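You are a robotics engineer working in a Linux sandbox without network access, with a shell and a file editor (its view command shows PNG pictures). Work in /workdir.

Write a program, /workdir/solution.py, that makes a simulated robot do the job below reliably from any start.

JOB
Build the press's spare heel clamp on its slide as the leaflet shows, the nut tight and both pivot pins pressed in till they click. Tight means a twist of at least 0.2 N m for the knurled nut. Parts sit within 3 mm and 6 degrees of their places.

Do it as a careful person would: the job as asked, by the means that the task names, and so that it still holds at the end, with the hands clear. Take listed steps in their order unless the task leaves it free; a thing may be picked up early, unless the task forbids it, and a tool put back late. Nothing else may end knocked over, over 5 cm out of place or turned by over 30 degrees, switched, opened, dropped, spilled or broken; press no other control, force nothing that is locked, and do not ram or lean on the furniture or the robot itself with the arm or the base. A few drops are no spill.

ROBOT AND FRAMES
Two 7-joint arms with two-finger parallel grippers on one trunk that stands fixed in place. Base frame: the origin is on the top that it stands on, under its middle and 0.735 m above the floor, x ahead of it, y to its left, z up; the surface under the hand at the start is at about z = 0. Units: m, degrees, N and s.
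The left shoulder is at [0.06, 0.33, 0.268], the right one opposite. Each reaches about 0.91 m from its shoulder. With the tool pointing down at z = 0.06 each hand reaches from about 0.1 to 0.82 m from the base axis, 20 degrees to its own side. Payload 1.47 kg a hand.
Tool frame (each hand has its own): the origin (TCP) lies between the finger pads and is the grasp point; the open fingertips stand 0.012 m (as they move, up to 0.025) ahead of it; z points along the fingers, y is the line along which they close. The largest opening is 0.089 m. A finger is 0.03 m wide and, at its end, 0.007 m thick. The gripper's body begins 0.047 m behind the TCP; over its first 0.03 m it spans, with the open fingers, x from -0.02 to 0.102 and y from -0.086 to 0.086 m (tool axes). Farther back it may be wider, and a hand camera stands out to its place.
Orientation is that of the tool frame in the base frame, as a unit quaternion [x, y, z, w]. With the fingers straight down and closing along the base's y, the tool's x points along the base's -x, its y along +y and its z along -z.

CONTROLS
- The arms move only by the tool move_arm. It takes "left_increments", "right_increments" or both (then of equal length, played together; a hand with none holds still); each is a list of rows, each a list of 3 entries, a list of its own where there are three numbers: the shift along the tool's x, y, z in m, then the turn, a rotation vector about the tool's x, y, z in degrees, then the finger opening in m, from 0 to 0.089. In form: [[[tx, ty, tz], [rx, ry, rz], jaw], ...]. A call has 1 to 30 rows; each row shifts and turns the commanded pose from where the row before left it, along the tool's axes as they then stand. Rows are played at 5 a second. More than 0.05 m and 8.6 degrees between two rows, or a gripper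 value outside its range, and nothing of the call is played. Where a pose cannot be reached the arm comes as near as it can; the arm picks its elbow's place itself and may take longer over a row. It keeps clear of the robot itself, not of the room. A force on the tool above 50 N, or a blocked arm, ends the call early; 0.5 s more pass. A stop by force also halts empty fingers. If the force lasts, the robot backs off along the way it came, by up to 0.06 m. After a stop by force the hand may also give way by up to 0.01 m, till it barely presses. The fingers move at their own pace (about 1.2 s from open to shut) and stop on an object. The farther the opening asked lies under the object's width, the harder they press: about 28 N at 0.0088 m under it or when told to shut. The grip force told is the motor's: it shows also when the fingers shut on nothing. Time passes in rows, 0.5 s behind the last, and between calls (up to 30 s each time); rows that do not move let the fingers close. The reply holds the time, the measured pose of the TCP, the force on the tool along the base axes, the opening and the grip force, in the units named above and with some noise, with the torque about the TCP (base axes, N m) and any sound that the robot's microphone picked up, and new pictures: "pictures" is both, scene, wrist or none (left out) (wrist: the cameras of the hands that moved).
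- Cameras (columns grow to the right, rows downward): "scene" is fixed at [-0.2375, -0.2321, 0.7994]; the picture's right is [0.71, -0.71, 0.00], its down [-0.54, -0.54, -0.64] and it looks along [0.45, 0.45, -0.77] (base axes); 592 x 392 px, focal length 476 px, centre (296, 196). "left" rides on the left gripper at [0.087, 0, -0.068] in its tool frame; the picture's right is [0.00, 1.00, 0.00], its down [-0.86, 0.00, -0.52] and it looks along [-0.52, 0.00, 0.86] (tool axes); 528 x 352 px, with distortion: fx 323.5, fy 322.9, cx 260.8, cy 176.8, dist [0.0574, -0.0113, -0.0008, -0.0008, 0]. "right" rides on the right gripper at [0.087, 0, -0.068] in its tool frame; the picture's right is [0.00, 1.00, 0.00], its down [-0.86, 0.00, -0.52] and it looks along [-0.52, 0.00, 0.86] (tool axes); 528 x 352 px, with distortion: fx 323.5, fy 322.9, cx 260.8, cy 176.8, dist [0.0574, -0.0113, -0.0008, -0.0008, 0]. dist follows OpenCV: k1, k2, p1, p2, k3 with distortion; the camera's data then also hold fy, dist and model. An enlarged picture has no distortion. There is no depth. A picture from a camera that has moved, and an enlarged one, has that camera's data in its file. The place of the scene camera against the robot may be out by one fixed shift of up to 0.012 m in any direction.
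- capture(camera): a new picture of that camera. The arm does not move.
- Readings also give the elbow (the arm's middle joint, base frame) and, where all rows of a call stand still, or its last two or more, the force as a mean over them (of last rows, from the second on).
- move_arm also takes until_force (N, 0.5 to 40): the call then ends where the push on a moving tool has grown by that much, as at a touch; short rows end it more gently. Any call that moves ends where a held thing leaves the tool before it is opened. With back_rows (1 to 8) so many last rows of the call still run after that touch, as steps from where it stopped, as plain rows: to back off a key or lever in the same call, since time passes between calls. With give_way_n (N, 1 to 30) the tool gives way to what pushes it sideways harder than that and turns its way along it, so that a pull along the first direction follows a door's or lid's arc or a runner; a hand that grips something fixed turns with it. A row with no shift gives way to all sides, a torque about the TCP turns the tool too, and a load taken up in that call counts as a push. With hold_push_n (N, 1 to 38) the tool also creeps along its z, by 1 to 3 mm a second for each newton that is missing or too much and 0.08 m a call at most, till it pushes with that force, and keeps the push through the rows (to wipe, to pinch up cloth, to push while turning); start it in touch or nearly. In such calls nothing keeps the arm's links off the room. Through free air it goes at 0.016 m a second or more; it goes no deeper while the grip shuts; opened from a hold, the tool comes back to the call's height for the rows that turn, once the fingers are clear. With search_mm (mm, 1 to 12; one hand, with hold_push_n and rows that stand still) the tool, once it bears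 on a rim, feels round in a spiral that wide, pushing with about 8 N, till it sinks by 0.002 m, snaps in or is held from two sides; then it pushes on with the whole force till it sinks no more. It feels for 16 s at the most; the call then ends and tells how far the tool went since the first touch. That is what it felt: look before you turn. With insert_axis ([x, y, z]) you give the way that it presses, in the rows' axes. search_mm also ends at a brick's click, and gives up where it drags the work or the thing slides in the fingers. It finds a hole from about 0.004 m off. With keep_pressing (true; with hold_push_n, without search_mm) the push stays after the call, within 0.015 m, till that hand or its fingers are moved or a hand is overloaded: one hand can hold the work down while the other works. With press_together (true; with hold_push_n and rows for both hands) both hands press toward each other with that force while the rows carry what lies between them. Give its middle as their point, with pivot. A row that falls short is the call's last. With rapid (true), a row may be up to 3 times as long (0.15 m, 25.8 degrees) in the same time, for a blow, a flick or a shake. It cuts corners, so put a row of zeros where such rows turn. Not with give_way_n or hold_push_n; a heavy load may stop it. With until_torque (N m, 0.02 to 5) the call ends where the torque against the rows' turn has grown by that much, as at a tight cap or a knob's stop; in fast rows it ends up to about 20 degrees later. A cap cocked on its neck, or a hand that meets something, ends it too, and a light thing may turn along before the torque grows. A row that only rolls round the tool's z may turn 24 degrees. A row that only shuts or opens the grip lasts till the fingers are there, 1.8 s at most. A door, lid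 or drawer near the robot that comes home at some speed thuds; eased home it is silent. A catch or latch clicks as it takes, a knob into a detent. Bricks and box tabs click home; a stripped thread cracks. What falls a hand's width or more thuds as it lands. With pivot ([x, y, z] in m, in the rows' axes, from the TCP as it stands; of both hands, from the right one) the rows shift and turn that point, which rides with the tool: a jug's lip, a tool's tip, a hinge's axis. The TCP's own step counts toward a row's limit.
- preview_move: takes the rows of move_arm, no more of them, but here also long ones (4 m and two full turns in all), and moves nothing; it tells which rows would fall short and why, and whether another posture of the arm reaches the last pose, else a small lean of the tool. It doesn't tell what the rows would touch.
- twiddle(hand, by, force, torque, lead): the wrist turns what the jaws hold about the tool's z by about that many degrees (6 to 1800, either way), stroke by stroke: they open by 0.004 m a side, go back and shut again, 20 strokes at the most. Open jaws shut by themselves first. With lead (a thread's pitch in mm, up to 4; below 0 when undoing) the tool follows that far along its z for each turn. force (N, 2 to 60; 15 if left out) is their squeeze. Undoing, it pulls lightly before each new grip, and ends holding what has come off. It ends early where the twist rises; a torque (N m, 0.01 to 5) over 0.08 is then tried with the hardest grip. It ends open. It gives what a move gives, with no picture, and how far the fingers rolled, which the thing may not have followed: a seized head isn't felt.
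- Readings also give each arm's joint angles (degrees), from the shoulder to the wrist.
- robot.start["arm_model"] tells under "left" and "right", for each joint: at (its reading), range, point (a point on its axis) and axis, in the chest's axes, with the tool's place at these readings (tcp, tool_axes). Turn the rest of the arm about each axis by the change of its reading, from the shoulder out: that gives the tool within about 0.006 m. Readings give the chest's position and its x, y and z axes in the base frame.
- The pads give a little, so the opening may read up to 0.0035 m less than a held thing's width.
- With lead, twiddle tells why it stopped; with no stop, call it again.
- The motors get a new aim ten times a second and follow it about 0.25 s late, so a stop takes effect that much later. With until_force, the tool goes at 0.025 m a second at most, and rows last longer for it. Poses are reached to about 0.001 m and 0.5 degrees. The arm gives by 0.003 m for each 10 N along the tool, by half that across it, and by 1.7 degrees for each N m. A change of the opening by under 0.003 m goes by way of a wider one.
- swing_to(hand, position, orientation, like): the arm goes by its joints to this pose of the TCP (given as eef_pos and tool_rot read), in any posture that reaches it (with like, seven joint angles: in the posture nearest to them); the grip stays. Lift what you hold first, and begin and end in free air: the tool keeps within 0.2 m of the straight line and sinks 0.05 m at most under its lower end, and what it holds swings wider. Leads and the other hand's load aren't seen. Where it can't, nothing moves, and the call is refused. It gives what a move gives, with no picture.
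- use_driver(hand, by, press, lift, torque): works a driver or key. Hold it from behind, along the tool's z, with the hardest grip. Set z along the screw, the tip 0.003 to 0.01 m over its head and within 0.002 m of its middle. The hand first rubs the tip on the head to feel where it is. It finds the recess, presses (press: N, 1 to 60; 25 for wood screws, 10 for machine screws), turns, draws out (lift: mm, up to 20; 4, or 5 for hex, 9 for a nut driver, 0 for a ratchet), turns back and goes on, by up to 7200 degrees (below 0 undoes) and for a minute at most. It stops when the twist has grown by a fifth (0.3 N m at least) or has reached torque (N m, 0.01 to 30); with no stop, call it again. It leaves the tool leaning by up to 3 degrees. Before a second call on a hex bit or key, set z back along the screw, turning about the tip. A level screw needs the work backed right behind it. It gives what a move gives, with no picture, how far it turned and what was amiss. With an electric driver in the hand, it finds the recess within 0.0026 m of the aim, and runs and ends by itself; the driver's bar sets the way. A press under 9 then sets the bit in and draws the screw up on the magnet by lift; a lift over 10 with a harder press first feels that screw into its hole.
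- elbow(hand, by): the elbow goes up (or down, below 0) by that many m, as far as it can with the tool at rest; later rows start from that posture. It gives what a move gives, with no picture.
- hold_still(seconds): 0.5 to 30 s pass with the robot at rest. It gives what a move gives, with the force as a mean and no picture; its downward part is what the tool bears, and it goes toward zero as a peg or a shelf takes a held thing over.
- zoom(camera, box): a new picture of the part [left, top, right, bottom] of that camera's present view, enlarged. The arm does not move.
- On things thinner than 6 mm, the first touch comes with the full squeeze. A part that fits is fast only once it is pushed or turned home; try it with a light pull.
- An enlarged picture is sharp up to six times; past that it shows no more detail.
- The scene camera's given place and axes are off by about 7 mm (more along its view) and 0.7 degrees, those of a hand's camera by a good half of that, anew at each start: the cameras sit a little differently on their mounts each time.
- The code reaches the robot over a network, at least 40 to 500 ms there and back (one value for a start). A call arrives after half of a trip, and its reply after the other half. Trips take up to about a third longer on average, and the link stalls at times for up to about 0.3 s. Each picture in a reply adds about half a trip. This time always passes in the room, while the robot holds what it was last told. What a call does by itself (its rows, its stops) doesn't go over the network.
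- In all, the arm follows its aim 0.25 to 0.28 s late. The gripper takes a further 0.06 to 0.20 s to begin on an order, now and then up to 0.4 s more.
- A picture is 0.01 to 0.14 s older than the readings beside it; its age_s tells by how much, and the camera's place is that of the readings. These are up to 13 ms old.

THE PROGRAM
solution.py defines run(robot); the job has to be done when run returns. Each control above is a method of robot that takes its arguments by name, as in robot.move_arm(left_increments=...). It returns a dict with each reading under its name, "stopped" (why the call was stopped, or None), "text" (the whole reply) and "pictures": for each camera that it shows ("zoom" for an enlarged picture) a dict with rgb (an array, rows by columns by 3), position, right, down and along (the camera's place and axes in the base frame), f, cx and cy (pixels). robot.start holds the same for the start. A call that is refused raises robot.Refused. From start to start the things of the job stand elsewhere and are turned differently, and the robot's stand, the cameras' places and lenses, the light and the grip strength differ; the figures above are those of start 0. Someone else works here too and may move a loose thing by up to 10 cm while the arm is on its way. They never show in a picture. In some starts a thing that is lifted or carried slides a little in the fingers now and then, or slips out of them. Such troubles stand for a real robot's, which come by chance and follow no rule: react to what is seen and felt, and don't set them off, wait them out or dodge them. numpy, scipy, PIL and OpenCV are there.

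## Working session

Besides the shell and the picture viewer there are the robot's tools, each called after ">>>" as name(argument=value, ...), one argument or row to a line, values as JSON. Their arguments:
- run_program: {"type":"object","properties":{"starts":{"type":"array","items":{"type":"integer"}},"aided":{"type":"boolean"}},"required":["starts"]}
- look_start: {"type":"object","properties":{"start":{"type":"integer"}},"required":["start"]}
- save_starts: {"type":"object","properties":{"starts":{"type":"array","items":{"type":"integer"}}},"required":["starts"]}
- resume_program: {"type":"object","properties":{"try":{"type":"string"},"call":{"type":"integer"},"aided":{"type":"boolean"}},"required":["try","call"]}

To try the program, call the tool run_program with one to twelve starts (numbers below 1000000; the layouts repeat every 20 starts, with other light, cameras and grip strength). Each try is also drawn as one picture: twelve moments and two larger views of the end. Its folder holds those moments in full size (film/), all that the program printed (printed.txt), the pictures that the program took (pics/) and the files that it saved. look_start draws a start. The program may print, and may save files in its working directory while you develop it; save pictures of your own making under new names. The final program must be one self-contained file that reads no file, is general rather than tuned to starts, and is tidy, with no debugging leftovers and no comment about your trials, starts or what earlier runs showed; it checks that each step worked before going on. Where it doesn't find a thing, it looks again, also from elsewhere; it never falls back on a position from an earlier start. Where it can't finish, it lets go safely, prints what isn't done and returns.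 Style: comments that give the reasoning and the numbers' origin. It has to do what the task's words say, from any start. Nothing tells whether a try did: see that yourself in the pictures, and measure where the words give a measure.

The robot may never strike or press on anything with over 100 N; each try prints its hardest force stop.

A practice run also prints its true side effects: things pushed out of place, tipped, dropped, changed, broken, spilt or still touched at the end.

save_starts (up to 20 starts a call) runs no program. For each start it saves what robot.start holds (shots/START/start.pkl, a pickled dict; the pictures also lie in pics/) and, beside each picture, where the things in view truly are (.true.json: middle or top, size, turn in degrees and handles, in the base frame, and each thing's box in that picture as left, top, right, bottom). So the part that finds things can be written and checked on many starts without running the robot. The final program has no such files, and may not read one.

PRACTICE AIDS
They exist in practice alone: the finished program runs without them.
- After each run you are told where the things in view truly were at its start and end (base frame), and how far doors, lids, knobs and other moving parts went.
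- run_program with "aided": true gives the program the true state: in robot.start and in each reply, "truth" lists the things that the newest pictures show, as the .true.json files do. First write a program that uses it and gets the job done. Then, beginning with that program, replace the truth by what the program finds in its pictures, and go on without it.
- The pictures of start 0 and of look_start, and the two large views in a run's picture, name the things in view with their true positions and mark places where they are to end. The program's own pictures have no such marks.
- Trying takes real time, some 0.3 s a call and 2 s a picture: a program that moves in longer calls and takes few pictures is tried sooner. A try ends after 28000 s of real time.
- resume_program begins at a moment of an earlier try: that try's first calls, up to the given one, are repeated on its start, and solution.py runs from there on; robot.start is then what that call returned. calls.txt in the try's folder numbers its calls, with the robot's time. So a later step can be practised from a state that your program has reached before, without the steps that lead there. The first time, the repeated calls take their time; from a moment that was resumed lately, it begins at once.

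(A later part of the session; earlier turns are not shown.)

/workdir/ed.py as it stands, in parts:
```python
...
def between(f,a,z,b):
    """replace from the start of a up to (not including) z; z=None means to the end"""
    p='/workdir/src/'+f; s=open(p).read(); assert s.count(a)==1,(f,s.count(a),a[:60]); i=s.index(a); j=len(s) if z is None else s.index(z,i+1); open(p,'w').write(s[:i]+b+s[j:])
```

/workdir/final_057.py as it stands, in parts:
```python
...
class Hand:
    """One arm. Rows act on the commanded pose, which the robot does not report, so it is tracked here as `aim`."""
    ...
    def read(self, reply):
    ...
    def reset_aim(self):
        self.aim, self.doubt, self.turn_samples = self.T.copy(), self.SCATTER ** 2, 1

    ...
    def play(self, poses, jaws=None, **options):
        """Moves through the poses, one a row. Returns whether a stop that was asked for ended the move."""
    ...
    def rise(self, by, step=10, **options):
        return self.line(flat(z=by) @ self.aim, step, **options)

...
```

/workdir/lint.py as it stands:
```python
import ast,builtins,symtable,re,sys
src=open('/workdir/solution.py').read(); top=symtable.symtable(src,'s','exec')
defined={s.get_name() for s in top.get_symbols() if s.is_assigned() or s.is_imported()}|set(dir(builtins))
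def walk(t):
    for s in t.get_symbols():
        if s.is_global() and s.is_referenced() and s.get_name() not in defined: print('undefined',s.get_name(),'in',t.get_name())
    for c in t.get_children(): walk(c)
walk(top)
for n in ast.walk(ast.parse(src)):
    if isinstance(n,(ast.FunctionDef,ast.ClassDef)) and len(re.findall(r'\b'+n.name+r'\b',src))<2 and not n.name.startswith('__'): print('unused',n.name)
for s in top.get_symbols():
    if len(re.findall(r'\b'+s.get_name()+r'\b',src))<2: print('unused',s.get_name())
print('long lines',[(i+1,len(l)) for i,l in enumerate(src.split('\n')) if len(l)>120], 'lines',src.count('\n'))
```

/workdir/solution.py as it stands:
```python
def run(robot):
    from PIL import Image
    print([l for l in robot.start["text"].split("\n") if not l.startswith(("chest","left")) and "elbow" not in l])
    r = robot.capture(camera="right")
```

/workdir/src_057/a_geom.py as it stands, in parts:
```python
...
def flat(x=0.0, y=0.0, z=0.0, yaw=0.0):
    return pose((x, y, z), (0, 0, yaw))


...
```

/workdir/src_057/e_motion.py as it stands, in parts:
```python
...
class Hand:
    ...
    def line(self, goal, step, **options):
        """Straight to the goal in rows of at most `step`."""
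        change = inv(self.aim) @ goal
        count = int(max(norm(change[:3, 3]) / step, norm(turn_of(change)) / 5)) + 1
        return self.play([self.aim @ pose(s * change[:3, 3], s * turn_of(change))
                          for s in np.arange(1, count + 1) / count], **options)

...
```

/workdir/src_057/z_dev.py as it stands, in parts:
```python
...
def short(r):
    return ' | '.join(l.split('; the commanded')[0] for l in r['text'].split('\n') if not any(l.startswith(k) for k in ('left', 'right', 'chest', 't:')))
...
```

>>> resume_program(
  try="058_start231",
  call=285,
)

```text
start 231: the program ran to its end; ended at 631 s after 1 calls; force stops 0; side effects: wc pivot l is still touched; picture: runs/060_start231/film.png
truly, at the start (base frame, m): height ring middle [0.212, -0.537, 0.006], turned 163.0 degrees; last pin middle [0.126, -0.495, 0.038], turned -158.0 degrees; heel band middle [0.14, -0.038, 0.018], turned -84.0 degrees; clamp arm middle [0.155, -0.218, 0.014], turned -79.0 degrees; clamp arm middle [0.308, -0.144, 0.014], turned -88.0 degrees; tie bar middle [0.361, -0.574, 0.005], turned -114.0 degrees; knurled nut middle [0.268, -0.572, 0.009], turned 162.0 degrees; pivot pin middle [0.106, -0.447, 0.024], turned -158.0 degrees; pivot pin middle [0.145, -0.543, 0.024], turned -158.0 degrees; heel clamp leaflet middle [0.552, -0.257, 0.133], turned -76.0 degrees; brass tube middle [0.174, -0.84, 0.018], turned 180.0 degrees; brass tube middle [0.214, -0.84, 0.018], turned 180.0 degrees; tube rest middle [0.195, -0.84, 0.009], turned -90.0 degrees; cedar heel block middle [0.292, -0.706, 0.025], turned 4.0 degrees; pin block middle [0.126, -0.495, 0.014], turned -68.0 degrees
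truly, at the end (base frame, m): height ring middle [0.221, -0.366, 0.024], turned 165.0 degrees; last pin middle [0.22, -0.365, 0.04], turned 106.0 degrees; heel band middle [0.243, -0.365, 0.036], turned -90.0 degrees; clamp arm middle [0.259, -0.302, 0.032], turned -90.0 degrees; clamp arm middle [0.259, -0.427, 0.032], turned -90.0 degrees; tie bar middle [0.361, -0.574, 0.005], turned -114.0 degrees; knurled nut middle [0.291, -0.365, 0.037], turned -178.0 degrees; pivot pin middle [0.24, -0.297, 0.027], turned -31.0 degrees; pivot pin middle [0.144, -0.543, 0.024], turned -158.0 degrees; pin block middle [0.124, -0.495, 0.014], turned -68.0 degrees; heel clamp leaflet middle [0.552, -0.257, 0.133], turned -76.0 degrees; cedar heel block middle [0.292, -0.706, 0.025], turned 4.0 degrees
['t: 631.0', 'right_eef_pos: [0.2332, -0.2966, 0.0732]', 'right_tool_rot: [0.997, -0.001, -0.084, 0.002]', 'right_wrist_force: [-0.3, -0.2, 1.2]', 'right_moment: [0.0, -0.03, -0.02]', 'right_width: 0.0', 'right_finger_force: 19.4', 'right_joint angles: [-3.1, -41.2, 16.8, 176.6, 15.2, 54.0, -1.3]', "right joints allow a turn about the tool's z of: [100.0, -230.0]", "stopped in row 17 (right hand): the force on the tool changed by as much as was asked; the commanded pose now lies on the row's line, as far along as the tool got"]
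```

```bash
cd /workdir && cp final_057.py solution.py && cat >> solution.py <<'EOF'


def run(robot):
    hand = Hand.__new__(Hand)
    hand.robot, hand.side, hand.clicks, hand.jaw = robot, "right", 0, 0
    hand.read(robot.start); hand.reset_aim()
    hand.rise(-19, 0.7, until_force=19)
    print(hand.T[:3, 3], hand.force, hand.reply["stopped"])
    hand.rise(20)
EOF
```

```text
(no output)
```

>>> resume_program(
  try="058_start231",
  call=284,
)

```text
start 231: the program ran to its end; ended at 633 s after 2 calls; force stops 0; side effects: none; picture: runs/061_start231/film.png
truly, at the start (base frame, m): height ring middle [0.212, -0.537, 0.006], turned 163.0 degrees; last pin middle [0.126, -0.495, 0.038], turned -158.0 degrees; heel band middle [0.14, -0.038, 0.018], turned -84.0 degrees; clamp arm middle [0.155, -0.218, 0.014], turned -79.0 degrees; clamp arm middle [0.308, -0.144, 0.014], turned -88.0 degrees; tie bar middle [0.361, -0.574, 0.005], turned -114.0 degrees; knurled nut middle [0.268, -0.572, 0.009], turned 162.0 degrees; pivot pin middle [0.106, -0.447, 0.024], turned -158.0 degrees; pivot pin middle [0.145, -0.543, 0.024], turned -158.0 degrees; heel clamp leaflet middle [0.552, -0.257, 0.133], turned -76.0 degrees; brass tube middle [0.174, -0.84, 0.018], turned 180.0 degrees; brass tube middle [0.214, -0.84, 0.018], turned 180.0 degrees; tube rest middle [0.195, -0.84, 0.009], turned -90.0 degrees; cedar heel block middle [0.292, -0.706, 0.025], turned 4.0 degrees; pin block middle [0.126, -0.495, 0.014], turned -68.0 degrees
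truly, at the end (base frame, m): height ring middle [0.221, -0.366, 0.024], turned 165.0 degrees; last pin middle [0.22, -0.365, 0.04], turned 106.0 degrees; heel band middle [0.243, -0.365, 0.036], turned -90.0 degrees; clamp arm middle [0.259, -0.302, 0.032], turned -90.0 degrees; clamp arm middle [0.259, -0.427, 0.032], turned -90.0 degrees; tie bar middle [0.361, -0.574, 0.005], turned -114.0 degrees; knurled nut middle [0.291, -0.365, 0.037], turned -178.0 degrees; pivot pin middle [0.24, -0.297, 0.027], turned -31.0 degrees; pivot pin middle [0.144, -0.543, 0.024], turned -158.0 degrees; pin block middle [0.124, -0.495, 0.014], turned -68.0 degrees; heel clamp leaflet middle [0.552, -0.257, 0.133], turned -76.0 degrees; cedar heel block middle [0.292, -0.706, 0.025], turned 4.0 degrees
[ 233.3 -296.7   73.1] [ 0.7 -0.9  1.3] stopped in row 19 (right hand): the force on the tool changed by as much as was asked; the commanded pose now lies on the row's line, as far along as the tool got
```

```bash
cd /workdir && cp final_057.py solution.py && cat >> solution.py <<'EOF'


def run(robot):
    hand = Hand.__new__(Hand)
    hand.robot, hand.side, hand.clicks, hand.jaw = robot, "right", 0, 0
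    hand.read(robot.start); hand.reset_aim()
    for push in (10, 20):
        hand.play([hand.aim] * 8, hold_push_n=push)
        print(hand.T[:3, 3], hand.force, hand.reply.get("right_mean force"), hand.moment, hand.reply["stopped"], hand.joints)
    hand.rise(20)
EOF
```

```text
(no output)
```

>>> resume_program(
  try="058_start231",
  call=285,
)

```text
start 231: the program ran to its end; ended at 636 s after 3 calls; force stops 0; side effects: none; picture: runs/062_start231/film.png
truly, at the start (base frame, m): height ring middle [0.212, -0.537, 0.006], turned 163.0 degrees; last pin middle [0.126, -0.495, 0.038], turned -158.0 degrees; heel band middle [0.14, -0.038, 0.018], turned -84.0 degrees; clamp arm middle [0.155, -0.218, 0.014], turned -79.0 degrees; clamp arm middle [0.308, -0.144, 0.014], turned -88.0 degrees; tie bar middle [0.361, -0.574, 0.005], turned -114.0 degrees; knurled nut middle [0.268, -0.572, 0.009], turned 162.0 degrees; pivot pin middle [0.106, -0.447, 0.024], turned -158.0 degrees; pivot pin middle [0.145, -0.543, 0.024], turned -158.0 degrees; heel clamp leaflet middle [0.552, -0.257, 0.133], turned -76.0 degrees; brass tube middle [0.174, -0.84, 0.018], turned 180.0 degrees; brass tube middle [0.214, -0.84, 0.018], turned 180.0 degrees; tube rest middle [0.195, -0.84, 0.009], turned -90.0 degrees; cedar heel block middle [0.292, -0.706, 0.025], turned 4.0 degrees; pin block middle [0.126, -0.495, 0.014], turned -68.0 degrees
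truly, at the end (base frame, m): height ring middle [0.221, -0.366, 0.024], turned 165.0 degrees; last pin middle [0.22, -0.365, 0.04], turned 106.0 degrees; heel band middle [0.243, -0.365, 0.036], turned -90.0 degrees; clamp arm middle [0.259, -0.302, 0.032], turned -90.0 degrees; clamp arm middle [0.259, -0.427, 0.032], turned -90.0 degrees; tie bar middle [0.361, -0.574, 0.005], turned -114.0 degrees; knurled nut middle [0.291, -0.365, 0.037], turned -178.0 degrees; pivot pin middle [0.24, -0.297, 0.026], turned -31.0 degrees; pivot pin middle [0.144, -0.543, 0.024], turned -158.0 degrees; pin block middle [0.124, -0.495, 0.014], turned -68.0 degrees; heel clamp leaflet middle [0.552, -0.257, 0.133], turned -76.0 degrees; cedar heel block middle [0.292, -0.706, 0.025], turned 4.0 degrees
[ 234.  -296.9   72.4] [-0.9 -0.3  9.4] [-0.73, -0.77, 9.21] [-0.03 -0.08  0.02] None [ -3.2 -40.8  16.5 176.6  15.3  53.6  -1.6]
[ 233.9 -296.7   72.3] [-3.6 -2.9 20.4] [-4.46, -3.63, 21.08] [-0.07 -0.14 -0.01] None [ -3.1 -41.   16.7 176.7  15.3  53.5  -1.4]
```

```bash
cd /workdir && python3 - <<'EOF'
from ed import *
between('i_assembly.py','\n        def push(force):','        hand.jaw = 30\n','''        for force in (12, 19, 26):  # a stop overshoots by up to 20 N, so this stays under the robot's own limit of 50
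            free = not hand.line(flat(z=part.proud + 4) @ home, 2, until_force=6)
            if free and hand.line(flat(z=-12) @ home, 0.7, until_force=force):
                hand.play([hand.aim] * 8, hold_push_n=10)  # it clicks about 1 early, and sinks that last bit slowly
            print('  press', force, hand.T[:3, 3] - home[:3, 3], hand.force, short(hand.reply)[:40])  #D
            hand.line(above, 4)
            if self.clicks > clicks:
                break
''')
EOF
./build.sh && python3 lint.py && grep -n "def press" -A28 solution.py && rm -rf src_063 && cp -r src src_063 && cp solution.py final_063.py
```

```text
long lines [] lines 1938
1841:    def press(self, part, clicks):
1842-        """Presses a pivot pin with the shut fingertips, no harder than it takes to raise the count of clicks."""
1843-        head, choices = self.seat_of(part) @ flat(z=part.solid.bounds[1][2]), []
1844-        for hand, pitch in itertools.product(self.hands, (0, -10, 10, -20, 20)):
1845-            # A pitched fingertip bears with its lower corner.
1846-            hold = downward() @ pose(turn=(0, pitch, 0)) @ flat(12 * np.sign(pitch), 0, -fingertip(0))
1847-            for cost, tool in self.tool_poses(hand, part, head, hold, 0)[:3]:
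1848-                stops = [(flat(z=part.proud + 15) @ tool, tool)]
1849-                choices.append((cost + abs(pitch) / 5 + 2 * hand.parked, hand, stops))
1850-        hand, [(above, home)] = self.choose(choices)
1851-        hand.jaw = 0
1852-        self.travel(hand, above)
1853-        hand.grip(0)
1854-        for force in (12, 19, 26):  # a stop overshoots by up to 20 N, so this stays under the robot's own limit of 50
1855-            free = not hand.line(flat(z=part.proud + 4) @ home, 2, until_force=6)
1856-            if free and hand.line(flat(z=-12) @ home, 0.7, until_force=force):
1857-                hand.play([hand.aim] * 8, hold_push_n=10)  # it clicks about 1 early, and sinks that last bit slowly
1858-            hand.line(above, 4)
1859-            if self.clicks > clicks:
1860-                break
1861-        hand.jaw = 30
1862-        hand.line(hand.aim @ flat(z=-40), 15)
1863-        self.check(hand, part)
1864-        if self.clicks == clicks:
1865-            raise Setback("it does not click")
1866-
1867-    # -- the whole job
1868-
1869-    def find_again(self, part):
```

>>> run_program(
  starts=[232,233,234,235,236,237,238,239,240,241],
)

```text
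start 232: the program ran to its end; ended at 804 s after 336 calls; force stops 0; side effects: none; picture: runs/063_start232/film.png
truly, at the start (base frame, m): height ring middle [0.26, -0.015, 0.006], turned 165.0 degrees; last pin middle [0.108, -0.001, 0.038], turned -159.0 degrees; heel band middle [0.337, 0.481, 0.018], turned -95.0 degrees; clamp arm middle [0.253, 0.316, 0.014], turned -102.0 degrees; clamp arm middle [0.233, 0.391, 0.014], turned -92.0 degrees; tie bar middle [0.334, -0.072, 0.005], turned -78.0 degrees; knurled nut middle [0.236, -0.083, 0.009], turned 159.0 degrees; pivot pin middle [0.09, 0.048, 0.024], turned -159.0 degrees; pivot pin middle [0.127, -0.049, 0.024], turned -159.0 degrees; heel clamp leaflet middle [0.521, 0.193, 0.133], turned -98.0 degrees; cedar heel block middle [0.292, -0.206, 0.025], turned 4.0 degrees; pin block middle [0.108, -0.001, 0.014], turned -69.0 degrees
truly, at the end (base frame, m): height ring middle [0.22, 0.135, 0.024], turned 167.0 degrees; last pin middle [0.22, 0.135, 0.04], turned -163.0 degrees; heel band middle [0.242, 0.135, 0.036], turned -90.0 degrees; clamp arm middle [0.259, 0.197, 0.032], turned -90.0 degrees; clamp arm middle [0.258, 0.072, 0.032], turned -90.0 degrees; tie bar middle [0.327, 0.135, 0.035], turned -90.0 degrees; knurled nut middle [0.291, 0.135, 0.037], turned -159.0 degrees; pivot pin middle [0.24, 0.203, 0.026], turned -158.0 degrees; pivot pin middle [0.24, 0.067, 0.026], turned -158.0 degrees; heel clamp leaflet middle [0.521, 0.193, 0.133], turned -98.0 degrees; shoe tree leaflet middle [0.519, -0.42, 0.133], turned -90.0 degrees; cedar toe block middle [0.298, -0.499, 0.026], turned -168.0 degrees; cedar side wing middle [0.194, -0.522, 0.024], turned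 -43.0 degrees; brass tube middle [0.214, -0.34, 0.018], turned 180.0 degrees; tube rest middle [0.195, -0.34, 0.009], turned -90.0 degrees; brass tube middle [0.174, -0.34, 0.018], turned 180.0 degrees
last pin: it slipped out of the fingers
The heel clamp is built.

start 233: the program ran to its end; ended at 306 s after 138 calls; force stops 0; side effects: none; picture: runs/063_start233/film.png
truly, at the start (base frame, m): height ring middle [0.21, -0.459, 0.006], turned 176.0 degrees; last pin middle [0.072, -0.509, 0.038], turned -164.0 degrees; heel band middle [0.179, 0.036, 0.018], turned -109.0 degrees; clamp arm middle [0.292, -0.165, 0.014], turned -115.0 degrees; clamp arm middle [0.099, -0.138, 0.014], turned -66.0 degrees; tie bar middle [0.3, -0.469, 0.005], turned -109.0 degrees; knurled nut middle [0.186, -0.523, 0.009], turned -156.0 degrees; pivot pin middle [0.058, -0.459, 0.024], turned -164.0 degrees; pivot pin middle [0.086, -0.559, 0.024], turned -164.0 degrees; brass tube middle [0.124, -0.79, 0.018], turned 180.0 degrees; brass tube middle [0.164, -0.79, 0.018], turned 180.0 degrees; tube rest middle [0.145, -0.79, 0.009], turned -90.0 degrees; cedar heel block middle [0.242, -0.656, 0.025], turned 4.0 degrees; pin block middle [0.072, -0.509, 0.014], turned -74.0 degrees; cedar side wing middle [0.144, -0.971, 0.024], turned -43.0 degrees; cedar toe block middle [0.248, -0.949, 0.026], turned -168.0 degrees
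truly, at the end (base frame, m): height ring middle [0.169, -0.315, 0.024], turned -106.0 degrees; last pin middle [0.17, -0.315, 0.04], turned -84.0 degrees; heel band middle [0.179, 0.036, 0.018], turned -109.0 degrees; clamp arm middle [0.292, -0.165, 0.014], turned -115.0 degrees; clamp arm middle [0.099, -0.138, 0.014], turned -66.0 degrees; tie bar middle [0.3, -0.469, 0.005], turned -109.0 degrees; knurled nut middle [0.186, -0.523, 0.009], turned -156.0 degrees; pivot pin middle [0.052, -0.461, 0.024], turned -161.0 degrees; pivot pin middle [0.085, -0.559, 0.024], turned -161.0 degrees; cedar heel block middle [0.242, -0.656, 0.025], turned 4.0 degrees; brass tube middle [0.164, -0.79, 0.018], turned 180.0 degrees; brass tube middle [0.124, -0.79, 0.018], turned 180.0 degrees; tube rest middle [0.145, -0.79, 0.009], turned -90.0 degrees; shoe tree leaflet middle [0.468, -0.87, 0.133], turned -90.0 degrees; pin block middle [0.068, -0.51, 0.014], turned -71.0 degrees
height ring: the fingers did not shut on it
last pin: it slipped out of the fingers
last pin: it lay awkwardly and had to be moved first
Stopped: the robot's own base stands where the heel band has to go.
Not done: heel band, knurled nut, red arm, green arm, red arm's pivot pin, green arm's pivot pin, tie bar.

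start 234: the program ran to its end; ended at 671 s after 344 calls; force stops 0; side effects: none; picture: runs/063_start234/film.png
truly, at the start (base frame, m): height ring middle [0.221, -0.422, 0.006], turned -178.0 degrees; last pin middle [0.14, -0.467, 0.038], turned 160.0 degrees; heel band middle [0.235, 0.078, 0.018], turned -85.0 degrees; clamp arm middle [0.158, -0.111, 0.014], turned -87.0 degrees; clamp arm middle [0.346, -0.072, 0.014], turned -87.0 degrees; tie bar middle [0.328, -0.473, 0.005], turned -97.0 degrees; knurled nut middle [0.247, -0.501, 0.009], turned 162.0 degrees; pivot pin middle [0.157, -0.418, 0.024], turned 160.0 degrees; pivot pin middle [0.122, -0.516, 0.024], turned 160.0 degrees; brass tube middle [0.174, -0.74, 0.018], turned 180.0 degrees; brass tube middle [0.214, -0.74, 0.018], turned 180.0 degrees; tube rest middle [0.195, -0.74, 0.009], turned -90.0 degrees; cedar side wing middle [0.194, -0.921, 0.024], turned -43.0 degrees; cedar heel block middle [0.292, -0.606, 0.025], turned 4.0 degrees; cedar toe block middle [0.299, -0.899, 0.026], turned -168.0 degrees; pin block middle [0.14, -0.467, 0.014], turned -110.0 degrees
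truly, at the end (base frame, m): height ring middle [0.22, -0.266, 0.024], turned -124.0 degrees; last pin middle [0.22, -0.265, 0.04], turned -149.0 degrees; heel band middle [0.243, -0.265, 0.036], turned -90.0 degrees; clamp arm middle [0.258, -0.202, 0.032], turned -90.0 degrees; clamp arm middle [0.258, -0.328, 0.032], turned -91.0 degrees; tie bar middle [0.327, -0.266, 0.035], turned -90.0 degrees; knurled nut middle [0.291, -0.265, 0.037], turned -161.0 degrees; pivot pin middle [0.24, -0.197, 0.026], turned -94.0 degrees; pivot pin middle [0.24, -0.333, 0.026], turned -177.0 degrees; brass tube middle [0.174, -0.74, 0.018], turned 180.0 degrees; tube rest middle [0.195, -0.74, 0.009], turned -90.0 degrees; brass tube middle [0.214, -0.74, 0.018], turned 180.0 degrees; cedar side wing middle [0.194, -0.921, 0.024], turned -43.0 degrees
knurled nut: it slipped out of the fingers
The heel clamp is built.

start 235: the program ran to its end; ended at 610 s after 316 calls; force stops 0; side effects: none; picture: runs/063_start235/film.png
truly, at the start (base frame, m): height ring middle [0.421, -0.337, 0.006], turned -157.0 degrees; last pin middle [0.389, -0.443, 0.038], turned -118.0 degrees; heel band middle [0.161, 0.037, 0.018], turned -43.0 degrees; clamp arm middle [0.245, -0.054, 0.014], turned -54.0 degrees; clamp arm middle [0.082, -0.163, 0.014], turned -31.0 degrees; tie bar middle [0.485, -0.302, 0.005], turned -39.0 degrees; knurled nut middle [0.522, -0.268, 0.009], turned -137.0 degrees; pivot pin middle [0.344, -0.419, 0.024], turned -118.0 degrees; pivot pin middle [0.435, -0.468, 0.024], turned -118.0 degrees; heel clamp leaflet middle [0.517, 0.022, 0.133], turned -31.0 degrees; pin block middle [0.389, -0.443, 0.014], turned -28.0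 degrees; cedar heel block middle [0.564, -0.434, 0.025], turned 49.0 degrees; brass tube middle [0.576, -0.612, 0.018], turned -135.0 degrees; brass tube middle [0.604, -0.584, 0.018], turned -135.0 degrees; tube rest middle [0.591, -0.597, 0.009], turned -45.0 degrees
truly, at the end (base frame, m): height ring middle [0.273, -0.243, 0.024], turned -155.0 degrees; last pin middle [0.272, -0.244, 0.04], turned -120.0 degrees; heel band middle [0.288, -0.228, 0.036], turned -44.0 degrees; clamp arm middle [0.255, -0.173, 0.032], turned -45.0 degrees; clamp arm middle [0.344, -0.261, 0.032], turned -45.0 degrees; tie bar middle [0.349, -0.169, 0.035], turned -45.0 degrees; knurled nut middle [0.322, -0.194, 0.037], turned -143.0 degrees; pivot pin middle [0.238, -0.182, 0.026], turned -122.0 degrees; pivot pin middle [0.335, -0.278, 0.026], turned -125.0 degrees; heel clamp leaflet middle [0.517, 0.022, 0.133], turned -31.0 degrees
red arm: the fingers did not get down to it
The heel clamp is built.

start 236: the program ran to its end; ended at 730 s after 374 calls; force stops 0; side effects: none; picture: runs/063_start236/film.png
truly, at the start (base frame, m): height ring middle [0.272, -0.038, 0.006], turned 155.0 degrees; last pin middle [0.174, -0.082, 0.038], turned 171.0 degrees; heel band middle [0.179, 0.491, 0.018], turned -94.0 degrees; clamp arm middle [0.264, 0.29, 0.014], turned -96.0 degrees; clamp arm middle [0.226, 0.39, 0.014], turned -100.0 degrees; tie bar middle [0.389, -0.064, 0.005], turned -105.0 degrees; knurled nut middle [0.244, -0.117, 0.009], turned 151.0 degrees; pivot pin middle [0.182, -0.031, 0.024], turned 171.0 degrees; pivot pin middle [0.166, -0.133, 0.024], turned 171.0 degrees; heel clamp leaflet middle [0.571, 0.099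, 0.133], turned -98.0 degrees; cedar heel block middle [0.292, -0.206, 0.025], turned 4.0 degrees
truly, at the end (base frame, m): height ring middle [0.22, 0.134, 0.024], turned 160.0 degrees; last pin middle [0.22, 0.135, 0.04], turned 168.0 degrees; heel band middle [0.243, 0.135, 0.036], turned -90.0 degrees; clamp arm middle [0.259, 0.197, 0.032], turned -90.0 degrees; clamp arm middle [0.259, 0.072, 0.032], turned -90.0 degrees; tie bar middle [0.329, 0.134, 0.035], turned -90.0 degrees; knurled nut middle [0.291, 0.135, 0.037], turned -162.0 degrees; pivot pin middle [0.24, 0.203, 0.026], turned 160.0 degrees; pivot pin middle [0.24, 0.067, 0.026], turned -158.0 degrees; shoe tree leaflet middle [0.519, -0.42, 0.133], turned -90.0 degrees; heel clamp leaflet middle [0.571, 0.099, 0.133], turned -98.0 degrees; cedar toe block middle [0.298, -0.499, 0.026], turned -168.0 degrees; cedar side wing middle [0.194, -0.522, 0.024], turned -43.0 degrees; brass tube middle [0.214, -0.34, 0.018], turned 180.0 degrees; tube rest middle [0.195, -0.34, 0.009], turned -90.0 degrees; brass tube middle [0.174, -0.34, 0.018], turned 180.0 degrees
tie bar: it slipped out of the fingers
The heel clamp is built.

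start 237: the program ran to its end; ended at 783 s after 340 calls; force stops 0; side effects: none; picture: runs/063_start237/film.png
truly, at the start (base frame, m): height ring middle [0.267, -0.515, 0.006], turned 179.0 degrees; last pin middle [0.155, -0.596, 0.038], turned 151.0 degrees; heel band middle [0.15, -0.015, 0.018], turned -87.0 degrees; clamp arm middle [0.157, -0.216, 0.014], turned -96.0 degrees; clamp arm middle [0.142, -0.13, 0.014], turned -101.0 degrees; tie bar middle [0.319, -0.561, 0.005], turned -92.0 degrees; knurled nut middle [0.259, -0.583, 0.009], turned -160.0 degrees; pivot pin middle [0.181, -0.551, 0.024], turned 151.0 degrees; pivot pin middle [0.13, -0.642, 0.024], turned 151.0 degrees; brass tube middle [0.174, -0.84, 0.018], turned 180.0 degrees; pin block middle [0.155, -0.596, 0.014], turned -119.0 degrees; brass tube middle [0.214, -0.84, 0.018], turned 180.0 degrees; tube rest middle [0.195, -0.84, 0.009], turned -90.0 degrees; cedar heel block middle [0.292, -0.706, 0.025], turned 4.0 degrees; cedar side wing middle [0.194, -1.022, 0.024], turned -43.0 degrees; cedar toe block middle [0.298, -0.999, 0.026], turned -168.0 degrees
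truly, at the end (base frame, m): height ring middle [0.219, -0.365, 0.024], turned -152.0 degrees; last pin middle [0.22, -0.365, 0.04], turned -154.0 degrees; heel band middle [0.244, -0.365, 0.036], turned -90.0 degrees; clamp arm middle [0.258, -0.302, 0.032], turned -90.0 degrees; clamp arm middle [0.258, -0.428, 0.032], turned -90.0 degrees; tie bar middle [0.326, -0.366, 0.035], turned -90.0 degrees; knurled nut middle [0.291, -0.365, 0.037], turned -130.0 degrees; pivot pin middle [0.24, -0.297, 0.026], turned -94.0 degrees; pivot pin middle [0.24, -0.433, 0.026], turned -163.0 degrees; brass tube middle [0.174, -0.84, 0.018], turned 180.0 degrees; pin block middle [0.156, -0.596, 0.014], turned -119.0 degrees; tube rest middle [0.195, -0.84, 0.009], turned -90.0 degrees; brass tube middle [0.214, -0.84, 0.018], turned 180.0 degrees; cedar heel block middle [0.292, -0.706, 0.025], turned 4.0 degrees
The heel clamp is built.

start 238: the program ran to its end; ended at 824 s after 334 calls; force stops 0; side effects: none; picture: runs/063_start238/film.png
truly, at the start (base frame, m): height ring middle [0.225, -0.027, 0.006], turned -180.0 degrees; last pin middle [0.113, 0.049, 0.038], turned -154.0 degrees; heel band middle [0.325, 0.487, 0.018], turned -102.0 degrees; clamp arm middle [0.296, 0.313, 0.014], turned -88.0 degrees; clamp arm middle [0.214, 0.386, 0.014], turned -92.0 degrees; tie bar middle [0.317, -0.073, 0.005], turned -95.0 degrees; knurled nut middle [0.141, -0.072, 0.009], turned 161.0 degrees; pivot pin middle [0.09, 0.096, 0.024], turned -154.0 degrees; pivot pin middle [0.136, 0.002, 0.024], turned -154.0 degrees; heel clamp leaflet middle [0.536, 0.213, 0.133], turned -85.0 degrees; pin block middle [0.113, 0.049, 0.014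], turned -64.0 degrees; cedar heel block middle [0.292, -0.206, 0.025], turned 4.0 degrees
truly, at the end (base frame, m): height ring middle [0.221, 0.135, 0.024], turned -178.0 degrees; last pin middle [0.22, 0.134, 0.04], turned -124.0 degrees; heel band middle [0.242, 0.135, 0.036], turned -89.0 degrees; clamp arm middle [0.259, 0.197, 0.032], turned -90.0 degrees; clamp arm middle [0.259, 0.072, 0.032], turned -90.0 degrees; tie bar middle [0.328, 0.135, 0.035], turned -90.0 degrees; knurled nut middle [0.291, 0.135, 0.037], turned -158.0 degrees; pivot pin middle [0.24, 0.203, 0.026], turned -144.0 degrees; pivot pin middle [0.24, 0.067, 0.026], turned 155.0 degrees; heel clamp leaflet middle [0.536, 0.213, 0.133], turned -85.0 degrees; shoe tree leaflet middle [0.519, -0.42, 0.133], turned -90.0 degrees; cedar toe block middle [0.298, -0.499, 0.026], turned -168.0 degrees; cedar side wing middle [0.194, -0.522, 0.024], turned -43.0 degrees; brass tube middle [0.214, -0.34, 0.018], turned 180.0 degrees; tube rest middle [0.195, -0.34, 0.009], turned -90.0 degrees; brass tube middle [0.174, -0.34, 0.018], turned 180.0 degrees
The heel clamp is built.

start 239: the program ran to its end; ended at 778 s after 359 calls; force stops 0; side effects: none; picture: runs/063_start239/film.png
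truly, at the start (base frame, m): height ring middle [0.405, -0.271, 0.006], turned -135.0 degrees; last pin middle [0.406, -0.378, 0.038], turned -130.0 degrees; heel band middle [0.066, 0.161, 0.018], turned -58.0 degrees; clamp arm middle [0.141, -0.103, 0.014], turned -37.0 degrees; clamp arm middle [0.17, 0.035, 0.014], turned -40.0 degrees; tie bar middle [0.496, -0.252, 0.005], turned -48.0 degrees; knurled nut middle [0.458, -0.338, 0.009], turned -156.0 degrees; pivot pin middle [0.366, -0.344, 0.024], turned -130.0 degrees; pivot pin middle [0.445, -0.412, 0.024], turned -130.0 degrees; heel clamp leaflet middle [0.57, -0.01, 0.133], turned -60.0 degrees; pin block middle [0.406, -0.378, 0.014], turned -40.0 degrees; brass tube middle [0.576, -0.541, 0.018], turned -135.0 degrees; cedar heel block middle [0.564, -0.363, 0.025], turned 49.0 degrees; brass tube middle [0.604, -0.513, 0.018], turned -135.0 degrees; tube rest middle [0.591, -0.527, 0.009], turned -45.0 degrees
truly, at the end (base frame, m): height ring middle [0.272, -0.173, 0.024], turned -136.0 degrees; last pin middle [0.272, -0.173, 0.04], turned -131.0 degrees; heel band middle [0.289, -0.157, 0.036], turned -45.0 degrees; clamp arm middle [0.255, -0.101, 0.032], turned -44.0 degrees; clamp arm middle [0.343, -0.19, 0.032], turned -44.0 degrees; tie bar middle [0.347, -0.096, 0.035], turned -45.0 degrees; knurled nut middle [0.322, -0.123, 0.037], turned -167.0 degrees; pivot pin middle [0.238, -0.111, 0.026], turned -59.0 degrees; pivot pin middle [0.335, -0.207, 0.026], turned -136.0 degrees; heel clamp leaflet middle [0.57, -0.01, 0.133], turned -60.0 degrees
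The heel clamp is built.

start 240: the program ran to its end; ended at 765 s after 342 calls; force stops 0; side effects: none; picture: runs/063_start240/film.png
truly, at the start (base frame, m): height ring middle [0.233, -0.069, 0.006], turned 167.0 degrees; last pin middle [0.102, -0.1, 0.038], turned -165.0 degrees; heel band middle [0.219, 0.454, 0.018], turned -105.0 degrees; clamp arm middle [0.28, 0.231, 0.014], turned -98.0 degrees; clamp arm middle [0.273, 0.337, 0.014], turned -88.0 degrees; tie bar middle [0.315, -0.106, 0.005], turned -86.0 degrees; knurled nut middle [0.265, -0.142, 0.009], turned -143.0 degrees; pivot pin middle [0.089, -0.049, 0.024], turned -165.0 degrees; pivot pin middle [0.116, -0.15, 0.024], turned -165.0 degrees; heel clamp leaflet middle [0.537, 0.016, 0.133], turned -105.0 degrees; cedar heel block middle [0.292, -0.256, 0.025], turned 4.0 degrees; pin block middle [0.102, -0.1, 0.014], turned -75.0 degrees
truly, at the end (base frame, m): height ring middle [0.22, 0.086, 0.024], turned 165.0 degrees; last pin middle [0.22, 0.085, 0.04], turned -164.0 degrees; heel band middle [0.243, 0.085, 0.036], turned -90.0 degrees; clamp arm middle [0.259, 0.147, 0.032], turned -90.0 degrees; clamp arm middle [0.259, 0.022, 0.032], turned -90.0 degrees; tie bar middle [0.327, 0.085, 0.035], turned -90.0 degrees; knurled nut middle [0.291, 0.085, 0.037], turned 160.0 degrees; pivot pin middle [0.24, 0.017, 0.026], turned -42.0 degrees; pivot pin middle [0.24, 0.153, 0.026], turned -37.0 degrees; shoe tree leaflet middle [0.519, -0.47, 0.133], turned -90.0 degrees; cedar toe block middle [0.298, -0.549, 0.026], turned -168.0 degrees; cedar side wing middle [0.194, -0.572, 0.024], turned -43.0 degrees; brass tube middle [0.214, -0.39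, 0.018], turned 180.0 degrees; tube rest middle [0.195, -0.39, 0.009], turned -90.0 degrees; brass tube middle [0.174, -0.39, 0.018], turned 180.0 degrees; cedar heel block middle [0.292, -0.256, 0.025], turned 4.0 degrees
The heel clamp is built.

start 241: the program ran to its end; ended at 755 s after 360 calls; force stops 0; side effects: none; picture: runs/063_start241/film.png
truly, at the start (base frame, m): height ring middle [0.227, -0.015, 0.006], turned 175.0 degrees; last pin middle [0.118, -0.077, 0.038], turned -150.0 degrees; heel band middle [0.196, 0.477, 0.018], turned -88.0 degrees; clamp arm middle [0.229, 0.302, 0.014], turned -95.0 degrees; clamp arm middle [0.31, 0.382, 0.014], turned -93.0 degrees; tie bar middle [0.32, -0.075, 0.005], turned -74.0 degrees; knurled nut middle [0.214, -0.078, 0.009], turned 157.0 degrees; pivot pin middle [0.092, -0.032, 0.024], turned -150.0 degrees; pivot pin middle [0.144, -0.123, 0.024], turned -150.0 degrees; heel clamp leaflet middle [0.502, 0.032, 0.133], turned -91.0 degrees; cedar heel block middle [0.292, -0.206, 0.025], turned 4.0 degrees
truly, at the end (base frame, m): height ring middle [0.22, 0.134, 0.024], turned 180.0 degrees; last pin middle [0.22, 0.135, 0.04], turned -151.0 degrees; heel band middle [0.243, 0.136, 0.036], turned -90.0 degrees; clamp arm middle [0.258, 0.198, 0.032], turned -89.0 degrees; clamp arm middle [0.258, 0.073, 0.032], turned -89.0 degrees; tie bar middle [0.327, 0.136, 0.035], turned -90.0 degrees; knurled nut middle [0.291, 0.135, 0.037], turned -162.0 degrees; pivot pin middle [0.24, 0.203, 0.026], turned 158.0 degrees; pivot pin middle [0.24, 0.067, 0.026], turned -145.0 degrees; shoe tree leaflet middle [0.519, -0.42, 0.133], turned -90.0 degrees; heel clamp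 leaflet middle [0.502, 0.032, 0.133], turned -91.0 degrees; cedar toe block middle [0.298, -0.499, 0.026], turned -168.0 degrees; cedar side wing middle [0.194, -0.522, 0.024], turned -43.0 degrees; brass tube middle [0.214, -0.34, 0.018], turned 180.0 degrees; tube rest middle [0.195, -0.34, 0.009], turned -90.0 degrees; brass tube middle [0.174, -0.34, 0.018], turned 180.0 degrees
The heel clamp is built.
```

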